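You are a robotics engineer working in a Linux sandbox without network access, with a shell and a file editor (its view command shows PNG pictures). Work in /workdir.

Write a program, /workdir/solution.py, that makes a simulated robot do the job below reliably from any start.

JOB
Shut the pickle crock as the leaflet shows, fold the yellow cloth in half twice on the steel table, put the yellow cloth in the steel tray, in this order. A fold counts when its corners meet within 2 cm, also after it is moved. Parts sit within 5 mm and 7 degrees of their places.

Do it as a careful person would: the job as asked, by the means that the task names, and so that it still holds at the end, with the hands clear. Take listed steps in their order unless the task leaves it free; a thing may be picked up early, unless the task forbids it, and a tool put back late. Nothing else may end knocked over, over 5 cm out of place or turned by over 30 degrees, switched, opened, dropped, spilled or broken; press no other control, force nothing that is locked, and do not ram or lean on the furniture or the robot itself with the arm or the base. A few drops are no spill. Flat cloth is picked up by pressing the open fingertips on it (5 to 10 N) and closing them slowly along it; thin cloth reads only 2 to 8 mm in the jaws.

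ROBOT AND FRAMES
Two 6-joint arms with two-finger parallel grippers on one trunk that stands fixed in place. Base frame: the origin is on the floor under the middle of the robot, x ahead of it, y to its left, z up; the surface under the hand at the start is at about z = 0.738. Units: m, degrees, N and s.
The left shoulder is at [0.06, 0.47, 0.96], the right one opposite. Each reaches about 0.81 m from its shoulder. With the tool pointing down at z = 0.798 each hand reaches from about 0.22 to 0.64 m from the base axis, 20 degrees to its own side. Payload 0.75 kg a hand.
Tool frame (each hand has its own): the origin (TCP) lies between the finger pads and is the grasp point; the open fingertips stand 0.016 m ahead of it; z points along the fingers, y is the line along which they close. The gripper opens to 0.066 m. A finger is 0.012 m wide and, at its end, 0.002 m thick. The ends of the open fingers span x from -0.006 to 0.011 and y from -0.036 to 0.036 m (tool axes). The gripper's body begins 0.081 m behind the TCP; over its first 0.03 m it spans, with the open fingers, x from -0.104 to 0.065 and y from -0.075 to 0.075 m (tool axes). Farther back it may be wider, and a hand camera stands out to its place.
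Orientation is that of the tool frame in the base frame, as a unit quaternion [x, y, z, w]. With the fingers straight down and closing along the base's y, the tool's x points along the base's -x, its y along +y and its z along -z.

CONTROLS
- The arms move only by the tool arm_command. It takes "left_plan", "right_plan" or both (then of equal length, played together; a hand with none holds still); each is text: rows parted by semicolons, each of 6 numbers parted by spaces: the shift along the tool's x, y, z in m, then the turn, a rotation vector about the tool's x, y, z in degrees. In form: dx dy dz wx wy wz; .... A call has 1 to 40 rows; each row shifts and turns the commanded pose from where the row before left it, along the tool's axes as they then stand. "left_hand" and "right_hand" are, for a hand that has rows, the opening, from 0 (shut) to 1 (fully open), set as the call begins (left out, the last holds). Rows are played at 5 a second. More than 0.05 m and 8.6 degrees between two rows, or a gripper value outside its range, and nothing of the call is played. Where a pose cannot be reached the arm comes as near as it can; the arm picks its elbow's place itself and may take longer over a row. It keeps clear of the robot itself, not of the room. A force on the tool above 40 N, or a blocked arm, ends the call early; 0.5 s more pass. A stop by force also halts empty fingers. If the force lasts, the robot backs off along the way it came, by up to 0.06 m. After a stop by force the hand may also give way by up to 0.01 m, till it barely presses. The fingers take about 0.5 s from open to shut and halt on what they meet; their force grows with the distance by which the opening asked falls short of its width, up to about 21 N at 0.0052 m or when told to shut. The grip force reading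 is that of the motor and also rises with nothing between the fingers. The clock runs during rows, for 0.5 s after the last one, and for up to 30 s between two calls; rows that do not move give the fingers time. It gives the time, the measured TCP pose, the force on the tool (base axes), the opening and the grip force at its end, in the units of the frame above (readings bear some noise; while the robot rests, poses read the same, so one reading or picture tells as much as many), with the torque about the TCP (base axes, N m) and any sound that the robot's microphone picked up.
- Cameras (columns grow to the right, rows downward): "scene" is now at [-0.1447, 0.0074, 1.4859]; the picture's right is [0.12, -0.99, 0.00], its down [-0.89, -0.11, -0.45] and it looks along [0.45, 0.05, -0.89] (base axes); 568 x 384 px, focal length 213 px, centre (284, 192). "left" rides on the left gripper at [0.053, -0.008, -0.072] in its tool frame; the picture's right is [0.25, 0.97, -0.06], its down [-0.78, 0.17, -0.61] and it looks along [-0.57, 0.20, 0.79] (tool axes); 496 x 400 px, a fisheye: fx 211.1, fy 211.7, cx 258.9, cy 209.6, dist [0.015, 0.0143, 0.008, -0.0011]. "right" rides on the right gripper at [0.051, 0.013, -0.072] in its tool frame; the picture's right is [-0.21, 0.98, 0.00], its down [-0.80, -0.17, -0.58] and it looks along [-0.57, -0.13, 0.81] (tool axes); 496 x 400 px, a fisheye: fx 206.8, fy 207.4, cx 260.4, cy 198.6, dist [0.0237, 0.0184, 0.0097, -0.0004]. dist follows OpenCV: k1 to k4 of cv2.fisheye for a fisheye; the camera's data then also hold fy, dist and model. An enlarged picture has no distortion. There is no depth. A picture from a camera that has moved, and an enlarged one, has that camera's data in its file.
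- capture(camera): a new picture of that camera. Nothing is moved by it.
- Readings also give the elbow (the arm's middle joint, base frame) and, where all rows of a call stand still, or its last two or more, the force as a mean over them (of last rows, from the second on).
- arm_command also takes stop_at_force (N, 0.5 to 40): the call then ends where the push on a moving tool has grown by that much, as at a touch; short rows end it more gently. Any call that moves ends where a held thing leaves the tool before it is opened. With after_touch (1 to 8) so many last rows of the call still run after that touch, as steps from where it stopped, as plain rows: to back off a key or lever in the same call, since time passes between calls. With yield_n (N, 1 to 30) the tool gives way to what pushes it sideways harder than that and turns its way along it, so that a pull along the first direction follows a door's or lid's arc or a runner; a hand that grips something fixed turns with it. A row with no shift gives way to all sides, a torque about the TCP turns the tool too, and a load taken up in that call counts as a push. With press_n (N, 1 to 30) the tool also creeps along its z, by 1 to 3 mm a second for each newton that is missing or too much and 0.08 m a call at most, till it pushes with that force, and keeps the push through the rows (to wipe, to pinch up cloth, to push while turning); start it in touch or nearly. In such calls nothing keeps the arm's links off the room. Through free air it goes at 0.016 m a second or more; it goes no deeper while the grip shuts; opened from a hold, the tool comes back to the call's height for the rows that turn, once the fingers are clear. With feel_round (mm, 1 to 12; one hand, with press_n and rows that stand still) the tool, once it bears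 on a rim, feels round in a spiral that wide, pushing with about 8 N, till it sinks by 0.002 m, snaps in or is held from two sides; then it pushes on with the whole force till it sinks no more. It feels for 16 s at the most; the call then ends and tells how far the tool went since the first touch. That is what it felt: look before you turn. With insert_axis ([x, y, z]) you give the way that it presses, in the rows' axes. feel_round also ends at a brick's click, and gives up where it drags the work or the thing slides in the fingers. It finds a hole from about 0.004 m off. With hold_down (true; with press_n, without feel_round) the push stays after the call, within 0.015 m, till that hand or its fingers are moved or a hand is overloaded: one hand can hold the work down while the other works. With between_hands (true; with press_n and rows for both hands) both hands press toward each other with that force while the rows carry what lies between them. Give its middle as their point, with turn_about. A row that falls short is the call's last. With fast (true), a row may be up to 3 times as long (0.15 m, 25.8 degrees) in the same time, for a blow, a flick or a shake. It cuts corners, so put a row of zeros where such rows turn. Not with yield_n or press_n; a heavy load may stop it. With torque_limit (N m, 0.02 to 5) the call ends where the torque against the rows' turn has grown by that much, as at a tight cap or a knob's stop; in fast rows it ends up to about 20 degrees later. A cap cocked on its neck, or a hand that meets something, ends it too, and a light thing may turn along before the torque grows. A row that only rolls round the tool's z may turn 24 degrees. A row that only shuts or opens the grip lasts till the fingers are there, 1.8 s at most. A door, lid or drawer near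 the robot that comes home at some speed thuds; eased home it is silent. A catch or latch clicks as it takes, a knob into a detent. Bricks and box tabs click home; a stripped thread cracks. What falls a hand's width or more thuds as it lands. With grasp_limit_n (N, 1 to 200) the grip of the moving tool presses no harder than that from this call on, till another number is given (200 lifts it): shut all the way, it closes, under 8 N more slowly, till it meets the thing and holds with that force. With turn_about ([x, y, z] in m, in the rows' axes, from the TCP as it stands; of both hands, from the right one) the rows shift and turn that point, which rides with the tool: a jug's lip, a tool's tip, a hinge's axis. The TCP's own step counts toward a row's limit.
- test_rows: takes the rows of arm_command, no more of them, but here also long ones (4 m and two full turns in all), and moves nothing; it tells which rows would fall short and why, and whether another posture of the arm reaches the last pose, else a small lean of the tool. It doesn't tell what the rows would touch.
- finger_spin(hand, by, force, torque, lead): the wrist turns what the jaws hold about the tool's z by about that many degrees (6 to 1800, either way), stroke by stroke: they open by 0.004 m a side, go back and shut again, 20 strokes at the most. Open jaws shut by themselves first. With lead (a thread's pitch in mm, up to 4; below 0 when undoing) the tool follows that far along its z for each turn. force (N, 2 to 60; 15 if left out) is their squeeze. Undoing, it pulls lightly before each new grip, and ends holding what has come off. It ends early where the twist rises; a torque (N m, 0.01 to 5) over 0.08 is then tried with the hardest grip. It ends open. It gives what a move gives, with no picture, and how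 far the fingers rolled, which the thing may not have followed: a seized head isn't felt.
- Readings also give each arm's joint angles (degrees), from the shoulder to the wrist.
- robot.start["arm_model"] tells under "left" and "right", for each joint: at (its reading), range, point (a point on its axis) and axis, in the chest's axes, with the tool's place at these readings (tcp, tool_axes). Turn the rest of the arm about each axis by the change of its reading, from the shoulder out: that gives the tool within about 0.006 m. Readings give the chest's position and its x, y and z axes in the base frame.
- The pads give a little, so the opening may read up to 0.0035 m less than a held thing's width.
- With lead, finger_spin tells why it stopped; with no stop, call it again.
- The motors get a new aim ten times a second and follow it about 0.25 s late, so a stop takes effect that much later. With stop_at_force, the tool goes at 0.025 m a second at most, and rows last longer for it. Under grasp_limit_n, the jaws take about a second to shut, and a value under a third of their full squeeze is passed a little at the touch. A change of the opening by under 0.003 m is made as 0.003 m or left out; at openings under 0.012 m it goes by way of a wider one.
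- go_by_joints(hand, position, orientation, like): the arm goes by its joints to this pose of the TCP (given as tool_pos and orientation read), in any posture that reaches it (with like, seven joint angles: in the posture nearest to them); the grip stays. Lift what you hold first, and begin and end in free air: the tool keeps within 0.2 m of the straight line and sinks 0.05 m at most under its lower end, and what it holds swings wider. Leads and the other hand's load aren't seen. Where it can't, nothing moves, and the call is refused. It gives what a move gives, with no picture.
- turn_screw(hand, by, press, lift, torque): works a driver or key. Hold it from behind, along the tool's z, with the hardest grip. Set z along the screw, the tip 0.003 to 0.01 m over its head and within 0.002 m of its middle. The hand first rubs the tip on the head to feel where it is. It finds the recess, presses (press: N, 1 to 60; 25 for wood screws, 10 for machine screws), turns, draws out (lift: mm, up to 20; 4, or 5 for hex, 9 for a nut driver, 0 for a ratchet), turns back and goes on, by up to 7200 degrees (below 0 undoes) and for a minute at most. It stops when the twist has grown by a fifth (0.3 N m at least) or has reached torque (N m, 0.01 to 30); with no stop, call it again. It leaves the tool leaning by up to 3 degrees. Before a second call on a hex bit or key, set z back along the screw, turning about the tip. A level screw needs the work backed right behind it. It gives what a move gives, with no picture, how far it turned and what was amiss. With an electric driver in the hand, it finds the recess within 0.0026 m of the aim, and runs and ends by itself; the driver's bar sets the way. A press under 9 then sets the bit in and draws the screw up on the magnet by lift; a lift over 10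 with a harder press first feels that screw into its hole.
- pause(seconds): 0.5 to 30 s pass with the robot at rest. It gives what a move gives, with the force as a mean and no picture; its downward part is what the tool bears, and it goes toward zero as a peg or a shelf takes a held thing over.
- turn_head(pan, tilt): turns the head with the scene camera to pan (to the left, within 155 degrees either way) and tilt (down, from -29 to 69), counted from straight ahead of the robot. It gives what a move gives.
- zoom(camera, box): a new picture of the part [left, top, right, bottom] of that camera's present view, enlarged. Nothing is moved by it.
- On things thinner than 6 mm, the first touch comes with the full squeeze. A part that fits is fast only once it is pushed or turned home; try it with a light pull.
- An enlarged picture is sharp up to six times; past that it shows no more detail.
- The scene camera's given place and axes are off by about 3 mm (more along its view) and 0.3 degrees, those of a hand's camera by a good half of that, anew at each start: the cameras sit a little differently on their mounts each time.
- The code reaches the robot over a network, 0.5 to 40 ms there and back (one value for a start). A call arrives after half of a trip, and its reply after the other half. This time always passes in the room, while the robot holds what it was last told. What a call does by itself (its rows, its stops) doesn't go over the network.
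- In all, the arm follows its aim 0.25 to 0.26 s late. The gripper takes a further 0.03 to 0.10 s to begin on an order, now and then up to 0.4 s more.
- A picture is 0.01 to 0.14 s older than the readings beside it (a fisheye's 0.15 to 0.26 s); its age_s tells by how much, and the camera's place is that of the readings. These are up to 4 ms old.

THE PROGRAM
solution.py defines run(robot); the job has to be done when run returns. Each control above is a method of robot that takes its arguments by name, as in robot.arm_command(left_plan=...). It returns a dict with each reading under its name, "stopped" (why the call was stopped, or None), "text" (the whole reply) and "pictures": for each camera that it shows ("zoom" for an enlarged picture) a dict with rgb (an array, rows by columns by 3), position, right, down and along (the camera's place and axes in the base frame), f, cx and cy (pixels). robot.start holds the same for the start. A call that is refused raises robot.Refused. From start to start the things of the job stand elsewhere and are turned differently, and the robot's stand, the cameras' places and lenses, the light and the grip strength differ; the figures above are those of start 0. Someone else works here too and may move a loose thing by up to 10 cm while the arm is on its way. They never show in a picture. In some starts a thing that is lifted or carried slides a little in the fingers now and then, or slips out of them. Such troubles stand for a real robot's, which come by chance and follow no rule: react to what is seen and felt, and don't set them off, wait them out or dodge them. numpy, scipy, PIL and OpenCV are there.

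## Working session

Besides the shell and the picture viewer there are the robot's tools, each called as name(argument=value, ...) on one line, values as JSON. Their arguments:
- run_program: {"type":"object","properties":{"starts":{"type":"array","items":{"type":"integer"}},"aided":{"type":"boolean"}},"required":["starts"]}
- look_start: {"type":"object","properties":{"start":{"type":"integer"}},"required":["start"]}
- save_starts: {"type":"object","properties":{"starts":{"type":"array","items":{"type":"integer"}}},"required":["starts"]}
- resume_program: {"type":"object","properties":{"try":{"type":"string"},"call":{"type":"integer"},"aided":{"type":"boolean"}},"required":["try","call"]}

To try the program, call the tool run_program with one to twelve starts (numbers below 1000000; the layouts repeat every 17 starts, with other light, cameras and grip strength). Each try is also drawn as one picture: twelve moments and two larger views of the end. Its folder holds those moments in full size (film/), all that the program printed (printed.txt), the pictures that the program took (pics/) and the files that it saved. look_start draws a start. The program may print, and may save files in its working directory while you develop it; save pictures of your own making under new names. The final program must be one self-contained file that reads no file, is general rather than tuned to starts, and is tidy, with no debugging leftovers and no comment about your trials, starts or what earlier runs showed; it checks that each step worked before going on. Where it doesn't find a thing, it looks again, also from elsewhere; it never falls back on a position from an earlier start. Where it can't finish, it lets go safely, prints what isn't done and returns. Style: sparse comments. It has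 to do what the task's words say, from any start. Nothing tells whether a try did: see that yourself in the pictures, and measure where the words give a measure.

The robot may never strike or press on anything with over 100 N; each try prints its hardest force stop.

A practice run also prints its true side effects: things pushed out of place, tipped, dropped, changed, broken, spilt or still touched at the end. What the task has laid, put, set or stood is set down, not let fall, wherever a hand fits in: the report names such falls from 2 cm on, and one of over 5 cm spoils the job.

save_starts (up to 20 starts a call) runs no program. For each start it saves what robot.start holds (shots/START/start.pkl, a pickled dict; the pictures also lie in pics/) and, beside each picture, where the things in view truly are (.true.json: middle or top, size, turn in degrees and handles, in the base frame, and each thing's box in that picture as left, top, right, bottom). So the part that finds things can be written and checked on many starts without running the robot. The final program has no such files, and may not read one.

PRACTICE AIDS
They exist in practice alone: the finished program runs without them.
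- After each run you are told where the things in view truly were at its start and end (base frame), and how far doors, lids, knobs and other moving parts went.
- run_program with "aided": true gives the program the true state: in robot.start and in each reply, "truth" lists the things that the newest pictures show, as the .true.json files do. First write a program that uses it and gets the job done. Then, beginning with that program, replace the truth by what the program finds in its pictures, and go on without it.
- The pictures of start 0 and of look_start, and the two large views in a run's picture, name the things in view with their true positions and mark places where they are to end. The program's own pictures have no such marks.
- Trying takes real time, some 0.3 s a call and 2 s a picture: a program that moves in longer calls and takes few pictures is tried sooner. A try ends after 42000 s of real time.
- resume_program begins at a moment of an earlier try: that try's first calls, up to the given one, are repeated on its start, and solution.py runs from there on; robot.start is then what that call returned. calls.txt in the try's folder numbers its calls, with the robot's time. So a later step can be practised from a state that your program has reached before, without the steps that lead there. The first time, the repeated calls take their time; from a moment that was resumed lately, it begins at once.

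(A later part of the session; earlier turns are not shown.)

View /workdir/v/a.png

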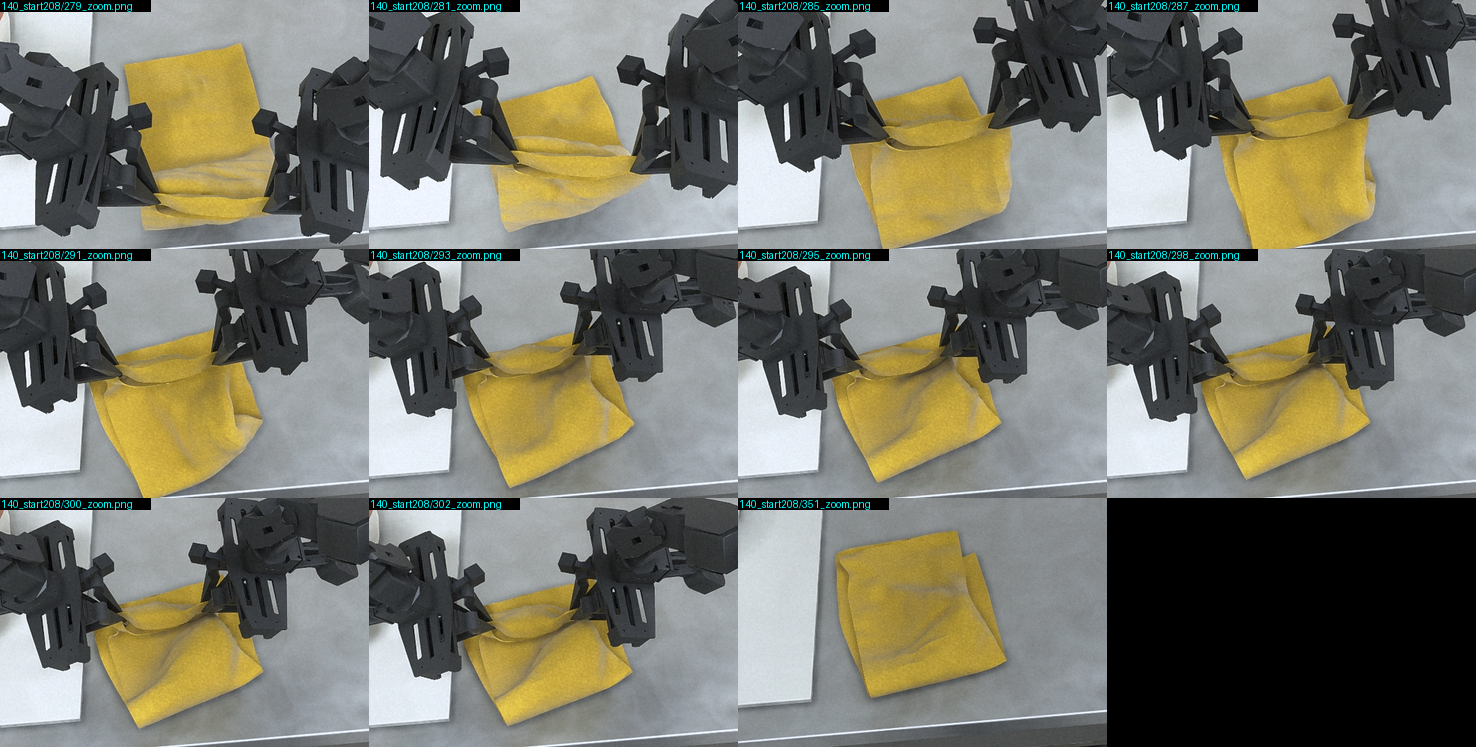

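```bash
cd /workdir/dev; ls; cat m_cloth.py
```

```text
a1.py
a10.py
a100.py
a101.py
a102.py
a103.py
a104.py
a105.py
a106.py
a11.py
a110.py
a111.py
a112.py
a113.py
a114.py
a115.py
a116.py
a117.py
a118.py
a119.py
a12.py
a120.py
a121.py
a122.py
a123.py
a124.py
a125.py
a126.py
a13.py
a14.py
a15.py
a16.py
a17.py
a18.py
a19.py
a2.py
a20.py
a21.py
a22.py
a23.py
a24.py
a25.py
a26.py
a27.py
a28.py
a29.py
a3.py
a30.py
a31.py
a32.py
a33.py
a34.py
a4.py
a40.py
a41.py
a42.py
a43.py
a5.py
a50.py
a51.py
a52.py
a53.py
a6.py
a60.py
a61.py
a62.py
a63.py
a64.py
a7.py
a70.py
a71.py
a8.py
a80.py
a81.py
a82.py
a83.py
a84.py
a85.py
a86.py
a87.py
a88.py
a89.py
a9.py
a90.py
a91.py
a92.py
a93.py
a94.py
a95.py
a96.py
a97.py
a98.py
a99.py
base.py
cal.pkl
cr.py
crop.py
d2
d3
d4
dd
e90.py
e91.py
e92.py
e93.py
e94.py
e95.py
e96.py
e97.py
ed.py
ends.py
ends_121.txt
ends_122.txt
ends_129.txt
env.py
f1.py
f2.py
final.py
ids.py
kin.py
last.py
lay.py
lg.py
lint.py
m_cloth.py
m_crock.py
m_main.py
m_motion.py
m_scene.py
m_shapes.py
m_vision.py
mk
mont.py
o1.txt
o2.txt
old
old_cloth_088.py
p.py
pics.sh
pm.py
q.py
q2.py
r1.py
r2.py
r20.py
r3.py
r30.py
r31.py
r32.py
r33.py
r34.py
r4.py
r5.py
r6.py
rec.py
rings.pkl
rp.py
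sh.py
show.py
sp.sh
st.py
states.py
stu.py
survey.py
t1.py
t10.py
t11.py
t12.py
t13.py
t14.py
t15.py
t16.py
t17.py
t18.py
t19.py
t2.py
t20.py
t21.py
t22.py
t23.py
t24.py
t25.py
t26.py
t27.py
t28.py
t29.py
t3.py
t30.py
t31.py
t32.py
t33.py
t34.py
t35.py
t36.py
t37.py
t38.py
t39.py
t4.py
t40.py
t41.py
t5.py
t50.py
t51.py
t52.py
t53.py
t54.py
t55.py
t6.py
t7.py
t8.py
t9.py
tg.sh
tr.py
x.py
zs.py


# ---------------------------------------------------------------- the cloth

FLAT, STRIP, PACKET = np.array([(0.297, 0.397), (0.152, 0.397), (0.2, 0.155)])
LEAST_PLEAT, SINGLE_PLEAT, NEAT_PLEAT = 0.0012, 0.00225, 0.0056
HEM, FOLD_RADIUS = 0.04, 0.017
HAND_SPACING, SIDE_LEAN, FULL_LEAN = 0.1, 0.46, 0.55
LAYING_ROLL, SIDE_PIECE = 0.27, 0.172
FAR_END = 0.52
UNROLLING = ((0.016, 0.007, 0.002), (0.028, 0.013, 0.003), (0.04, 0.019, 0.004), (0.04, 0.026, 0.005), (0.04, 0.033, 0.005),
             (0.04, 0.033, 0.012), (0.04, 0.033, 0.055))


def by_tips(tip, rot):
    """The pose that puts the fingertips' lower corners at `tip`."""
    return tip - rot.apply([0.0025 - np.clip(0.05 * rot.apply([1, 0, 0])[2], -0.0045, 0.0045), 0, TIP]), rot


def tips_of(arm):
    return 2 * arm.pos - by_tips(arm.pos, arm.rot)[0]


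def least_lean(arm, tips, yaw):
    for lean in np.linspace(0, FULL_LEAN, 11):
        if all(arm.reaches(*by_tips(tip, attitude(yaw, lean)), 0.02) for tip in tips):
            break
    return attitude(yaw, lean)


def abreast(arms, tip, ahead, roll=0.0, spacing=HAND_SPACING):
    """Both hands side by side with their jaws along `ahead`, the left one at `tip`."""
    right = np.cross(ahead, UP)
    return {arm: by_tips(tip + (arm.side < 0) * spacing * right,
                         Rot.from_rotvec(roll * right) * attitude(heading(ahead) + arm.side * np.pi / 2, -SIDE_LEAN))
            for arm in arms}


class Outline:
    """The cloth from above. Its corners run near right, far right, far left, near left."""

    def __init__(self, corners, rim):
        self.corners, self.rim, self.centre = corners, rim, corners.mean(0)
        along, across = [-0.5, 0.5, 0.5, -0.5] @ corners, [-0.5, -0.5, 0.5, 0.5] @ corners
        self.size = np.array([length(along), length(across)])
        self.yaw = heading(along + np.cross(across, UP))
        self.ahead, self.aside = direction(self.yaw), direction(self.yaw + np.pi / 2)
        self.gaps = length(rim - corners[:, None]).min(1)

    @classmethod
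    def around(cls, rim):
        yaw = wrap(np.radians(cv2.minAreaRect(rim[:, :2].astype(np.float32))[2]), np.pi / 2)
        axes = Rot.from_euler("z", yaw).as_matrix()
        low, high = np.percentile(rim @ axes, [3, 97], axis=0)
        return cls(box_corners(axes @ (low + high) / 2, yaw, high - low), rim)

    def side(self, arm):
        return self.corners[[3, 2] if arm.side > 0 else [0, 1]]

    def matches(self, size, size_within, corners_within):
        return abs(self.size - size).max() < size_within and self.gaps.max() < corners_within


def find_corners(view, corners, edges, reaches=(10, 6, 3)):
    def shifted(x):
        return corners + np.c_[x.reshape(-1, 2), np.zeros(len(corners))]

    zeros = np.zeros(2 * len(corners))
    x, _ = fit_edges([view], lambda x, _: [(*edge, "yellow") for edge in edges(shifted(x))], zeros, zeros + 0.01, reaches)
    return shifted(x)


def end_edges(corners):
    """The edge between two corners, given counter-clockwise, and the first bit of either side."""
    along, steps = corners[1] - corners[0], np.linspace(0.1, 1, 20)[:, None]
    out = np.cross(unit(along), UP)
    for corner, sign in zip(corners, (1, -1)):
        yield corner + sign * steps * along / 2, 0 * steps + unit(along)
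        yield corner - 0.04 * steps * out, 0 * steps + sign * out


class Cloth:
    def __init__(self, bench):
        self.bench, self.body, self.eyes, self.arms = bench, bench.body, bench.eyes, bench.body.arms
        self.holding, self.snags, self.turned_back = [], [], np.zeros(3)
        self.folds = self.misses = self.doubles = 0

    def view(self):
        self.bench.park()
        return self.eyes.zoom(self.bench.seek(self.bench.cloth_rim).mean(0), 0.32)

    def outline(self, view):
        rim = self.bench.cloth_rim(view, 0.002 + 0.002 * self.folds)
        outline = Outline(find_corners(view, Outline.around(rim).corners, lambda corners: [polygon_edge(corners)]), rim)
        dbg('look', I(outline.centre[:2]), I(outline.size), round(np.degrees(outline.yaw), 1), I(outline.gaps))
        return outline

    def find_end(self, view, end):
        """The left corner at the cloth's near (-1) or far (1) end, and the way the cloth runs there."""
        rim = self.bench.cloth_rim(view, 0.003)
        corners = Outline.around(rim[end * rim[:, 0] > max(end * rim[:, 0]) - 0.08]).corners
        right, left = find_corners(view, corners[[1, 2] if end > 0 else [3, 0]], end_edges)[::end]
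        return left, np.cross(unit(left - right), UP)

    def edge_miss(self, view, arm, point, out):
        """How far beyond `point` that arm's camera sees the cloth's edge."""
        steps, along = np.arange(-0.032, 0.032, 0.0005), np.cross(out, UP)
        beside_fingers = np.outer(np.linspace(0, 0.015, 9), along) * (along @ arm.rot.apply([1, 0, 0]))
        profile = np.median(sample(view.yellow, view.pixel(point + steps[:, None, None] * out + beside_fingers)), axis=1)
        fall = -ndi.gaussian_filter1d(profile, 2, order=1)
        return steps[fall.argmax()] * out if fall.max() > 0.04 else None

    def sight(self, arm, edges):
        """The shift between these edges, each a point and the way out, and where that arm's camera sees them."""
        view = self.eyes.zoom(np.mean([point for point, _ in edges], 0), 0.06, arm)
        misses = [self.edge_miss(view, arm, *edge) for edge in edges]
        if any(miss is None for miss in misses):
            raise Setback("the cloth's edge is not where it was")
        return sum(misses)

    def sight_hidden(self, arm, point, out):
        """The same for an edge that the hands may have hidden from the scene camera, so that it lies farther out."""
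        for farther in (0 * out, 0.03 * out):
            miss = self.edge_miss(self.eyes.zoom(point + farther, 0.06, arm), arm, point + farther, out)
            dbg('seen', None if miss is None else I(miss + farther)[:2])
            if miss is not None:
                return miss + farther
        return np.zeros(3)

    def hover(self, goals, opening, edges):
        """Brings the hands close over their goals, lined up by their own cameras with the cloth's `edges`."""
        self.body.move({arm: [(at_height(pos + [-0.04, 0.08 * arm.side, 0], self.bench.table + 0.2), rot),
                              (pos + [0, 0.02 * arm.side, 0.1], rot), (pos + 0.05 * UP, rot)]
                        for arm, (pos, rot) in goals.items()}, 0.2, opening=opening)
        goals = {arm: (pos + 0.016 * UP - 0.003 * direction(arm.bearing(pos)), rot) for arm, (pos, rot) in goals.items()}
        self.body.settle(goals, 0.0013, 1 if edges else 5)
        if edges:
            for arm in goals:
                arm.trim(-np.clip(self.sight(arm, edges[arm]), -0.009, 0.009))
            dbg('trim', *[I(arm.errors - arm.calibration)[14:16] for arm in goals])
            self.body.settle(goals)

    def press(self, goals, opening, force, edges=None):
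        self.hover(goals, opening, edges)
        self.bear_down(goals, opening, force)
        return {arm: arm.aim for arm in goals}

    def bear_down(self, goals, opening, force):
        """Sets the fingertips down and rolls each hand until both of them bear alike."""
        free, rolls = {arm: (min(arm.push, 3), arm.torque / 2) for arm in goals}, {}
        for _ in range(24):
            rows = {}
            for arm, (pos, rot) in goals.items():
                push, gap, tilt = arm.push - free[arm][0], arm.pos[2] - pos[2], (rot * arm.rot.inv()).as_rotvec()
                if push > 5 and gap > 0.012 or length(tilt) > 0.15:
                    raise Setback("something is in the hand's way")
                give = length(level(pos - arm.shoulder)) ** 2 / JOINT_STIFFNESS * (UP + 0.7 * direction(arm.bearing(pos)))
                step = max(gap, 0.004) * UP if push < 1 else (force - push) * give
                if arm in rolls or push > force - 1 and length(tilt[:2]) < 0.02:
                    axis = unit(np.cross(rot.apply([0, 1, 0]), UP))
                    twist = (arm.torque - free[arm][1]) @ axis
                    roll = rolls.setdefault(arm, np.copysign(0.007, twist) * (opening > 0.01))
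                    if roll * twist < 0 or abs(tilt @ axis) > 0.11:
                        rolls[arm] = -roll / 2 if abs(twist) > 0.25 * push * opening and abs(roll) > 0.003 else 0
                    if not rolls[arm]:
                        continue
                    step, tilt = 0, rolls[arm] * axis
                rows[arm] = [(arm.aim[0] - step * k, Rot.from_rotvec(tilt * k) * arm.aim[1]) for k in (0.3, 0.7, 1, 1, 1)]
            if not rows:
                break
            self.body.send(rows)
        dbg('press', _, *[f'z{(arm.pos - pos)[2] * 1000:.0f} r{(arm.rot * rot.inv()).as_rotvec() @ unit(np.cross(rot.apply([0, 1, 0]), UP)) * 100:.0f}' for arm, (pos, rot) in goals.items()]) if opening > .01 else 0

    def pinch(self, goals, opening, force, edges=None, toward=(0, 0, 0), neat=()):
        """Gathers a pleat, `toward` a finger that stays put if that is given. The `neat` arms redo one that bunches."""
        aims = self.press(goals, opening, force, edges)
        self.holding = list(goals)
        shutting, parting = np.linspace(opening, 0, int(opening / 0.005)), np.linspace(0, opening, 4)
        for again in range(5):
            if again:
                self.body.stroke(aims, parting, np.outer((opening - parting) / 2 - JOINT_PLAY * (parting > 0), toward), 2)
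            self.body.stroke(aims, shutting, np.outer((opening - shutting) / 2 + JOINT_PLAY, toward))
            self.body.ease_up(aims)
            aims = {arm: aims[arm] for arm in aims if arm in neat and arm.width > NEAT_PLEAT}
            if not aims:
                break
            dbg('jam', round(neat[0].width * 1000, 1))
        self.body.ease_up(goals)
        dbg('pinch', np.array([arm.width for arm in goals]) * 1000, I([arm.pos[2] - goals[arm][0][2] for arm in goals]))
        if min(arm.width for arm in goals) < LEAST_PLEAT:
            raise Setback("the fingers have missed the cloth")

    def let_go(self, arms, opening):
        self.holding = []
        self.body.grip(arms, opening, 4)
        self.body.move({arm: [(arm.pos + 0.03 * UP, arm.rot), (arm.pos + [0, 0.015 * arm.side, 0.07], arm.rot)]
                        for arm in arms}, 0.08)

    def unroll(self, arms, ahead):
        """Lets go of an edge that was carried over, so that the trailing fingers brush its hem open."""
        self.holding, aims = [], {arm: arm.aim for arm in arms}
        for opening, on, up in UNROLLING:
            self.body.play({arm: [(pos + on * ahead + up * UP, rot)] for arm, (pos, rot) in aims.items()}, 0.08,
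                           opening=opening, still=True)

    def set_down(self):
        """Lays down whatever the fingers hold, drawing it out toward the middle of the table."""
        arms = self.holding
        if arms:
            tips = np.mean([tips_of(arm) for arm in arms], 0)
            drop = max(tips[2] - self.bench.table - 0.015, 0)
            step = np.array([np.sign(0.42 - tips[0]) * np.clip(2 * drop - 0.12, 0, abs(0.42 - tips[0]) + 0.08), 0, -drop])
            self.body.send({arm: [(arm.aim[0] + k * step, arm.aim[1]) for k in np.linspace(0, 1, 20)] for arm in arms},
                           still=True)
            self.let_go(arms, 0.045)

    def hang_and_lay(self, goals, yaw, slack):
        """Lifts the cloth until it hangs free, takes out the `slack` between the hands and draws it out on the table."""
        middle, edge, drop = np.mean([pos for pos, _ in goals.values()], 0), self.bench.near_edge, FLAT[0] / 2 - 0.014
        start = max(edge, 0.25)
        end = min(start + drop + 0.08, edge + 0.345, 0.6)

        def poses(share, x, height):
            spin, centre = Rot.from_euler("z", -share * yaw), np.array([x, middle[1], middle[2] + height])
            for pitch in np.linspace(0, 0.6, 7):
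                found = {arm: (centre + spin.apply(pos - middle) + [0, share * arm.side * slack / 2, 0],
                               Rot.from_euler("y", -pitch) * spin * rot) for arm, (pos, rot) in goals.items()}
                if all(arm.reaches(*pose, 0.02) for arm, pose in found.items()):
                    break
            return found

        def follow(*stations, **options):
            self.body.move({arm: [poses(*station)[arm] for station in stations] for arm in goals}, **options)

        follow((0, middle[0], drop), (0, middle[0] + min(start - middle[0], 0) / 4, drop + 0.05), (1, start, drop + 0.05),
               speed=0.1, rest=4)
        spy('hang', I(slack))
        follow((1, start, drop + 0.012), (1, end - 0.95 * drop + 0.02, drop - 0.018), speed=0.08)
        follow((1, end - 0.025, 0.028), (1, end, 0.01), speed=0.08, rest=2)

    def spread_jaws(self, goals, ahead):
        """The rear finger of each hand pins the cloth while the front one strokes along it."""
        aims = self.press(goals, 0.004, 6)
        self.body.stroke(aims, np.linspace(0.016, FULL_OPENING, 5), np.outer(np.linspace(0.009, 0.036, 5), ahead), 1)
        self.let_go(goals, FULL_OPENING)

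    def along_diagonal(self, corner, out, behind):
        """The arm on that corner's side, and an attitude with its jaws along `out` that reaches `behind` the corner."""
        arm = min(self.arms, key=lambda arm: length(corner + 0.1 * out - arm.shoulder))
        easiest = arm.bearing(corner) - 0.3 * arm.side
< truncated lines 467-468 >
...orner], yaw)

    def smooth_corner(self, corner, out):
        arm, rot = self.along_diagonal(corner, out, 0.06)
        pos, rot = by_tips(corner - 0.057 * out, Rot.from_rotvec(0.04 * np.cross(out, UP)) * rot)
        if arm.reaches(pos + 0.035 * out + 0.03 * UP, rot):
            self.spread_jaws({arm: (pos, rot)}, out)

    def turn_back(self, view, corner):
        """Takes a turned-over corner by a pleat too small for the layer under it, and carries it back to its place."""
        rim = level(self.bench.cloth_rim(view, FOLD_RADIUS) - corner)
        fold = rim[length(rim) < 1.15 * length(rim).min()]
        out = np.linalg.svd(fold - fold.mean(0))[2][1]
        out *= -np.sign(fold.mean(0) @ out)
        opening = min(0.027 + 0.0035 * self.misses, 0.042)
        inset = 0.015 + opening / 2 + 0.012 * (self.doubles % 4)
        behind = -2 * fold.mean(0) @ out - FOLD_RADIUS - inset
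        tip, span = at_height(corner - behind * out, self.bench.table), behind - min(inset, 0.04) - 0.005
        dbg('flap', I(tip - inset * out)[:2], I(min(_G['x'].corners(), key=lambda c: length(c - tip)))[:2])
        arm, rot = self.along_diagonal(corner, out, behind)
        self.misses += 1
        self.pinch({arm: by_tips(tip, rot)}, opening, 6.5)
        poses = [by_tips(tip + share * span * out + up * UP, Rot.from_rotvec(LAYING_ROLL * share * np.cross(out, UP)) * rot)
                 for share, up in ((0.2, 0.035), (0.45, 0.05), (0.75, 0.045), (1, 0.018))]
        dragged = arm.width > SINGLE_PLEAT
        if not dragged:
            self.body.move({arm: poses[:1]}, 0.08, 2)
            now = self.bench.cloth_rim(self.eyes.zoom(corner + rim.mean(0), 0.32), FOLD_RADIUS) - corner
            dbg('dragged', I(min(now @ out) - min(rim @ out)))
            dragged = min(now @ out) - min(rim @ out) > 0.013
        if dragged:
            self.misses, self.doubles = max(self.misses - 2, 0), self.doubles + 1
            raise Setback("the fingers have taken both layers")
        self.body.move({arm: poses[1:]}, 0.08, 2)
        self.unroll([arm], out)
        self.turned_back, self.misses = out, 0
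        outline = self.outline(self.view())
        spy('flat')
        k = length(outline.corners - corner).argmin()
        if 0.01 < outline.gaps[k] < 0.045:
            self.smooth_corner(outline.corners[k], out)
            spy('flat')

    def find_snag(self, view, flat):
        """Where the cloth's far edge rides up the white leaflet, if it does."""
        edge = flat.rim[(flat.rim - flat.corners[2]) @ flat.ahead > -0.005]
        bulge, behind = (edge - flat.corners[2]) @ flat.ahead, sample(view.light, view.pixel(edge + 0.007 * flat.ahead))
        if bulge.max() > 0.005 and np.median(behind[bulge > bulge.max() - 0.002]) > np.percentile(behind, 20) + 0.27:
            return edge[bulge.argmax()] - bulge.max() * flat.ahead
        return None

    def free_edge(self, flat, snag):
        """Draws a caught edge down and away with a fingertip; lifted, it would take the leaflet along."""
        arm = min(self.arms, key=lambda arm: length(snag - arm.shoulder))
        pos, rot = by_tips(snag, attitude(arm.bearing(snag), 0.7))
        for back in np.arange(0.025, 0.1, 0.003):
            if arm.reaches(pos - back * flat.ahead - 0.015 * UP, rot, 0.02):
                break
        self.snags.append(snag)
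        dbg('tug', I(back), I((snag - flat.corners[2]) @ flat.aside))
        self.press({arm: (pos - back * flat.ahead, rot)}, 0.004, 7)
        self.body.drag({arm: [(pos - (back + 0.02) * flat.ahead + 0.04 * arm.side * flat.aside, rot)]})
        self.let_go([arm], 0.004)

    def fold_first(self, flat):
        """Lifts the cloth by its middle line, so that the halves hang together."""
        goals = {}
        for arm in self.arms:
            near, far = flat.side(arm)
            # A side that was turned back lies in wrinkles, so its middle is measured from its smooth end.
            slack = (FLAT[0] - length(far - near)) * (self.turned_back[1] * arm.side > 0) * np.sign(self.turned_back[0])
            tip = (near + far) / 2 - 0.028 * arm.side * flat.aside + (slack / 2 + 0.0032 + 0.0006 * arm.side) * flat.ahead
            goals[arm] = by_tips(tip, least_lean(arm, [tip, tip + 0.1 * UP], flat.yaw - arm.side * np.pi / 2))
        self.pinch(goals, 0.042, 11)
        self.hang_and_lay(goals, flat.yaw, max(FLAT[1] - flat.size[1] - 0.006, 0))
        self.let_go(goals, 0.03)
        self.folds, self.misses = 1, 0

    def turn_strip(self, strip, near):
        """Slides the strip with a fingertip of each hand until it runs straight ahead from `near`."""
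        yaw = strip.yaw + np.pi / 2 * strip.size.argmax()
        spread, turn = 0.1 * direction(yaw) + 0.035 * direction(yaw + np.pi / 2), -1.03 * yaw

        def pose(arm, share, centre):
            spin = Rot.from_euler("z", share * turn)
            tip = centre + spin.apply(arm.side * spread * (1 + 0.02 * share) - 0.02 * direction(yaw))
            lean = np.clip(2 * (length(level(tip - arm.shoulder)) - 0.32), 0.2, FULL_LEAN)
            return by_tips(tip, Rot.from_rotvec(lean * direction(arm.bearing(tip) - np.pi / 2)) * spin
                           * attitude(-0.5 * arm.side - turn / 2))

        end = np.array([near + strip.size.max() / 2, -0.01, strip.centre[2]])
        while end[1] < 0.07 and not self.body.left.reaches(*pose(self.body.left, 1, end), 0.03):
            end[1] += 0.005
        if yaw < 0.8:
            end[1] = np.clip(strip.centre[1], end[1], end[1] + 0.03)
        turned = end - [0.06 * (yaw > 0.8), 0, 0]
        goals = {arm: pose(arm, 0, strip.centre) for arm in self.arms}
        self.press(goals, 0.004, 7)
        shares = np.linspace(0, 1, 13)[1:]
        self.body.drag({arm: [pose(arm, share, strip.centre + share * (turned - strip.centre)) for share in shares]
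                        + [pose(arm, 1, end)] for arm in goals})
        self.let_go(goals, 0.004)

    def carry(self, tip, ahead, *stations):
        """Takes both hands abreast through stations of (way ahead of `tip`, height over the table, roll)."""
        poses = [abreast(self.arms, at_height(tip + on * ahead, self.bench.table + up), ahead, roll, HAND_SPACING + 0.005)
                 for on, up, roll in stations]
        self.body.move({arm: [pose[arm] for pose in poses] for arm in self.arms}, 0.08, 2)
        return poses[-1]

    def take_near_end(self, corner, ahead, rim):
        """Pushes both layers of the strip's near end up into a pleat; gives the left hand's distance from the corner."""
        right = np.cross(ahead, UP)
        notch = min((rim[(rim - corner) @ ahead < 0.003] - corner) @ right, default=0)
        inset = np.clip(notch + 0.014, 0.024, 0.03) + 0.004 * (self.misses % 2)
        tip = at_height(corner + inset * right + (HEM / 2 - 0.001) * ahead, self.bench.table)
        self.misses += 1
        edges = {self.body.left: [(corner + inset * right, -ahead), (corner + 0.015 * ahead, -right)],
                 self.body.right: [(corner + (inset + HAND_SPACING) * right, -ahead)]}
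        spy('corners', [corner])
        self.pinch(abreast(self.arms, tip, ahead, 0.035), HEM + 0.009, 12, edges, ahead, [self.body.left])
        self.carry(tip, ahead, (0.033, 0.055, 0))
        spy2('lifted')
        rim = self.bench.cloth_rim(self.eyes.zoom(tip + 0.05 * ahead, 0.2))
        if min((rim - tips_of(self.body.left)) @ ahead) < -0.012:
            raise Setback("the lower layer is not in the fingers")
        return inset

    def far_place(self, strip, inset):
        """Where the left hand can lay the strip's end down without meeting the crock."""
        nearest, crock = self.bench.near_edge + 0.01 + PACKET[0], self.bench.crock
        far = np.array([max(nearest, FAR_END), min(strip.corners[2, 1] - inset, 0.125), self.bench.table])
        while np.hypot(*np.maximum(crock - far - [0, SIDE_PIECE, 0], 0)[:2]) < CROCK.radius + 0.014:
            far -= [0.005, 0, 0] if far[0] > max(nearest, FAR_END - 0.045) else [0, 0.005, 0]
        return far

    def fold_second(self, strip, inset):
        """Draws the strip within reach by the end that the hands hold, and lays that end on the far one."""
        left = self.body.left
        self.body.right.trim([0.006, left.calibration[15] - left.errors[15], 0])
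        left.trim()
        far = self.far_place(strip, inset)
        short = max(FAR_END - far[0], 0)
        dbg('line', I(far - tips_of(left))[:2], I(far))
        self.carry(far, direction(0), (short - 0.26, 0.12, 0), (short - 0.255, 0.19 + short, 0))
        corner, out = self.find_end(self.eyes.zoom(far, 0.25), 1)
        right, ahead = np.cross(out, UP), direction(0.6 * heading(out))
        tip = corner + (inset - 0.011) * right - 0.052 * ahead
        spy('corners', [corner])
        self.carry(tip, ahead, (-0.135, 0.155, 0), (-0.095, 0.123, 0))
        miss = self.sight_hidden(left, corner - 0.02 * out, -right)
        if length(miss) > 0.015:
            miss = miss + self.sight_hidden(left, corner + miss + 0.03 * right, out)
        corner, tip = corner + miss, tip + miss
        goals = self.carry(tip, ahead, (-0.067, 0.1, 0.08), (-0.011, 0.052, LAYING_ROLL), (0, 0.036, LAYING_ROLL))
        for arm, (pos, _) in goals.items():
            dbg('lead', I(arm.lead), I(pos - arm.pos))
            arm.lead = arm.lead + pos - arm.pos
        tip = tip + self.sight_hidden(left, corner + 0.03 * right, out)
        self.carry(tip, ahead, (0, 0.033, LAYING_ROLL)) #D
        self.carry(tip, ahead, (0, 0.033, LAYING_ROLL), (0, 0.018, LAYING_ROLL))
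        self.eyes.zoom(corner, 0.06, left) #D
        spy2('over')
        self.unroll(self.arms, ahead)
        self.folds = 2
        spy2('swept')
        self.smooth_end()

    def smooth_end(self):
        """Strokes the pinched end flat, first with both hands abreast and then toward the free corners."""
        corner, ahead = self.find_end(self.view(), 1)
        ahead = direction(np.clip(heading(ahead), -0.08, 0.08))
        tip = corner + 0.022 * np.cross(ahead, UP) - 0.06 * ahead
        ends = abreast(self.arms, tip + 0.035 * ahead + 0.03 * UP, ahead, 0.06)
        arms = [arm for arm in self.arms if arm.reaches(*ends[arm])]
        if arms:
            self.spread_jaws(abreast(arms, tip, ahead, 0.06), ahead)
        spy_miss('iron', len(arms))
        corner, ahead = self.find_end(self.view(), 1)
        self.smooth_corner(corner, direction(heading(ahead) + np.pi / 4))

    def fold(self):
        """Does the step that the cloth's outline calls for, until it lies folded twice."""
        self.set_down()
        near = max(self.bench.near_edge + 0.042, 0.276)
        for _ in range(8):
            view = self.view()
            outline = self.outline(view)
            spy('state', self.folds)
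            if self.folds == 2 and outline.matches(PACKET, 0.045, 0.05):
                return
            if self.folds == 0 and outline.matches(FLAT, 0.04, 0.08):
                snag = self.find_snag(view, outline)
                if snag is None or any(length(snag - earlier) > 0.08 for earlier in self.snags):
                    self.fold_first(outline)
                else:
                    self.free_edge(outline, snag)
            elif self.folds == 0 and outline.matches(FLAT, 0.07, 0.2) and outline.gaps.max() > 0.05:
                self.turn_back(view, outline.corners[outline.gaps.argmax()])
            elif self.folds == 1 and outline.matches(STRIP, 0.04, 0.05):
                self.turn_strip(outline, near)
            elif self.folds == 1 and outline.matches(STRIP[::-1], 0.08, 0.08):
                corner, ahead = self.find_end(view, -1)
                dbg('end', I(corner[0] - near), I(corner[0] + STRIP[0] * ahead[1] - near))
                if corner[0] + min(STRIP[0] * ahead[1], 0) > near - 0.023:
                    self.fold_second(outline, self.take_near_end(corner, ahead, outline.rim))
                else:
                    self.turn_strip(outline, near)
            else:
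                break
        raise Setback("the cloth does not lie as it should")

    def slide_packet(self, packet, place, yaw):
        """Slides the folded cloth under the right hand's fingertips."""
        arm, start = self.body.right, at_height(packet.centre - 0.03 * packet.aside, self.bench.table + 0.004)
        end = at_height(place - 0.03 * direction(yaw + np.pi / 2), start[2])
        rot = least_lean(arm, [start + 0.1 * UP, start - 0.015 * UP, end], max(packet.yaw, arm.bearing(start) - 0.6))
        self.press({arm: by_tips(start, rot)}, FULL_OPENING, 7)
        self.body.drag({arm: [by_tips(end, Rot.from_euler("z", yaw - packet.yaw) * rot)]})
        self.let_go([arm], FULL_OPENING)

    def draw_into_tray(self, packet, tray, yaw, shown):
        """Takes the folded cloth by its closed side and draws it over the tray's rim."""
        arm = self.body.right
        tip = at_height(packet.side(arm).mean(0) + (FULL_OPENING / 2 - 0.003) * packet.aside, self.bench.table + 0.004)
        rot = least_lean(arm, [tip, tip + 0.03 * packet.aside + 0.05 * UP], packet.yaw)
        self.pinch({arm: by_tips(tip, Rot.from_rotvec(0.06 * packet.ahead) * rot)}, FULL_OPENING, 14,
                   {arm: [(packet.side(arm).mean(0), -packet.aside)]})
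        spy('grasp')
        tray, yaw, share = self.bench.fit_tray(tray, yaw)
        if share < 0.42 * shown:
            raise Setback("the steel tray has been moved")
        aside = direction(yaw + np.pi / 2)
        rot = least_lean(arm, [tray + 0.19 * aside], yaw)
        stations = (0.19, 0.012), (0.16, 0.06), (0.06, 0.057), (0, 0.038), (-0.044, 0.025)
        poses = [by_tips(tray + 0.008 * direction(yaw) + min(out, (tips_of(arm) - tray) @ aside) * aside + up * UP, rot)
                 for out, up in stations]
        self.body.move({arm: poses}, 0.06, rest=2)
        dbg('lag', I(arm.pos - poses[-1][0]))
        self.body.shift({arm: min(tray[2] + 0.014 - tips_of(arm)[2], 0) * UP}, rest=1)
        self.let_go([arm], 0.04)

    def put_in_tray(self):
        self.set_down()
        for turn in range(5):
            view = self.view()
            tray, yaw, shown = self.bench.seek(self.bench.find_tray)
            beyond = outside(self.bench.cloth_rim(view, TRAY[2]), tray, yaw, TRAY)
            dbg('out', I(beyond.max()), round(shown, 2))
            if beyond.max() < 0.02:
                return
            packet, beside = self.outline(view), tray + 0.215 * direction(yaw + np.pi / 2)
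            astray = abs((packet.centre - beside) @ direction(yaw)) > 0.02 or abs(packet.yaw - yaw) > 0.08
            if astray and turn < 2 and beyond.min() > 0:
                self.slide_packet(packet, beside, yaw)
            else:
                spy_miss('slid', I(packet.centre - beside)[:2], round(np.degrees(packet.yaw - yaw)))
                self.draw_into_tray(packet, tray, yaw, shown)
        raise Setback("the cloth does not lie in the tray")
```

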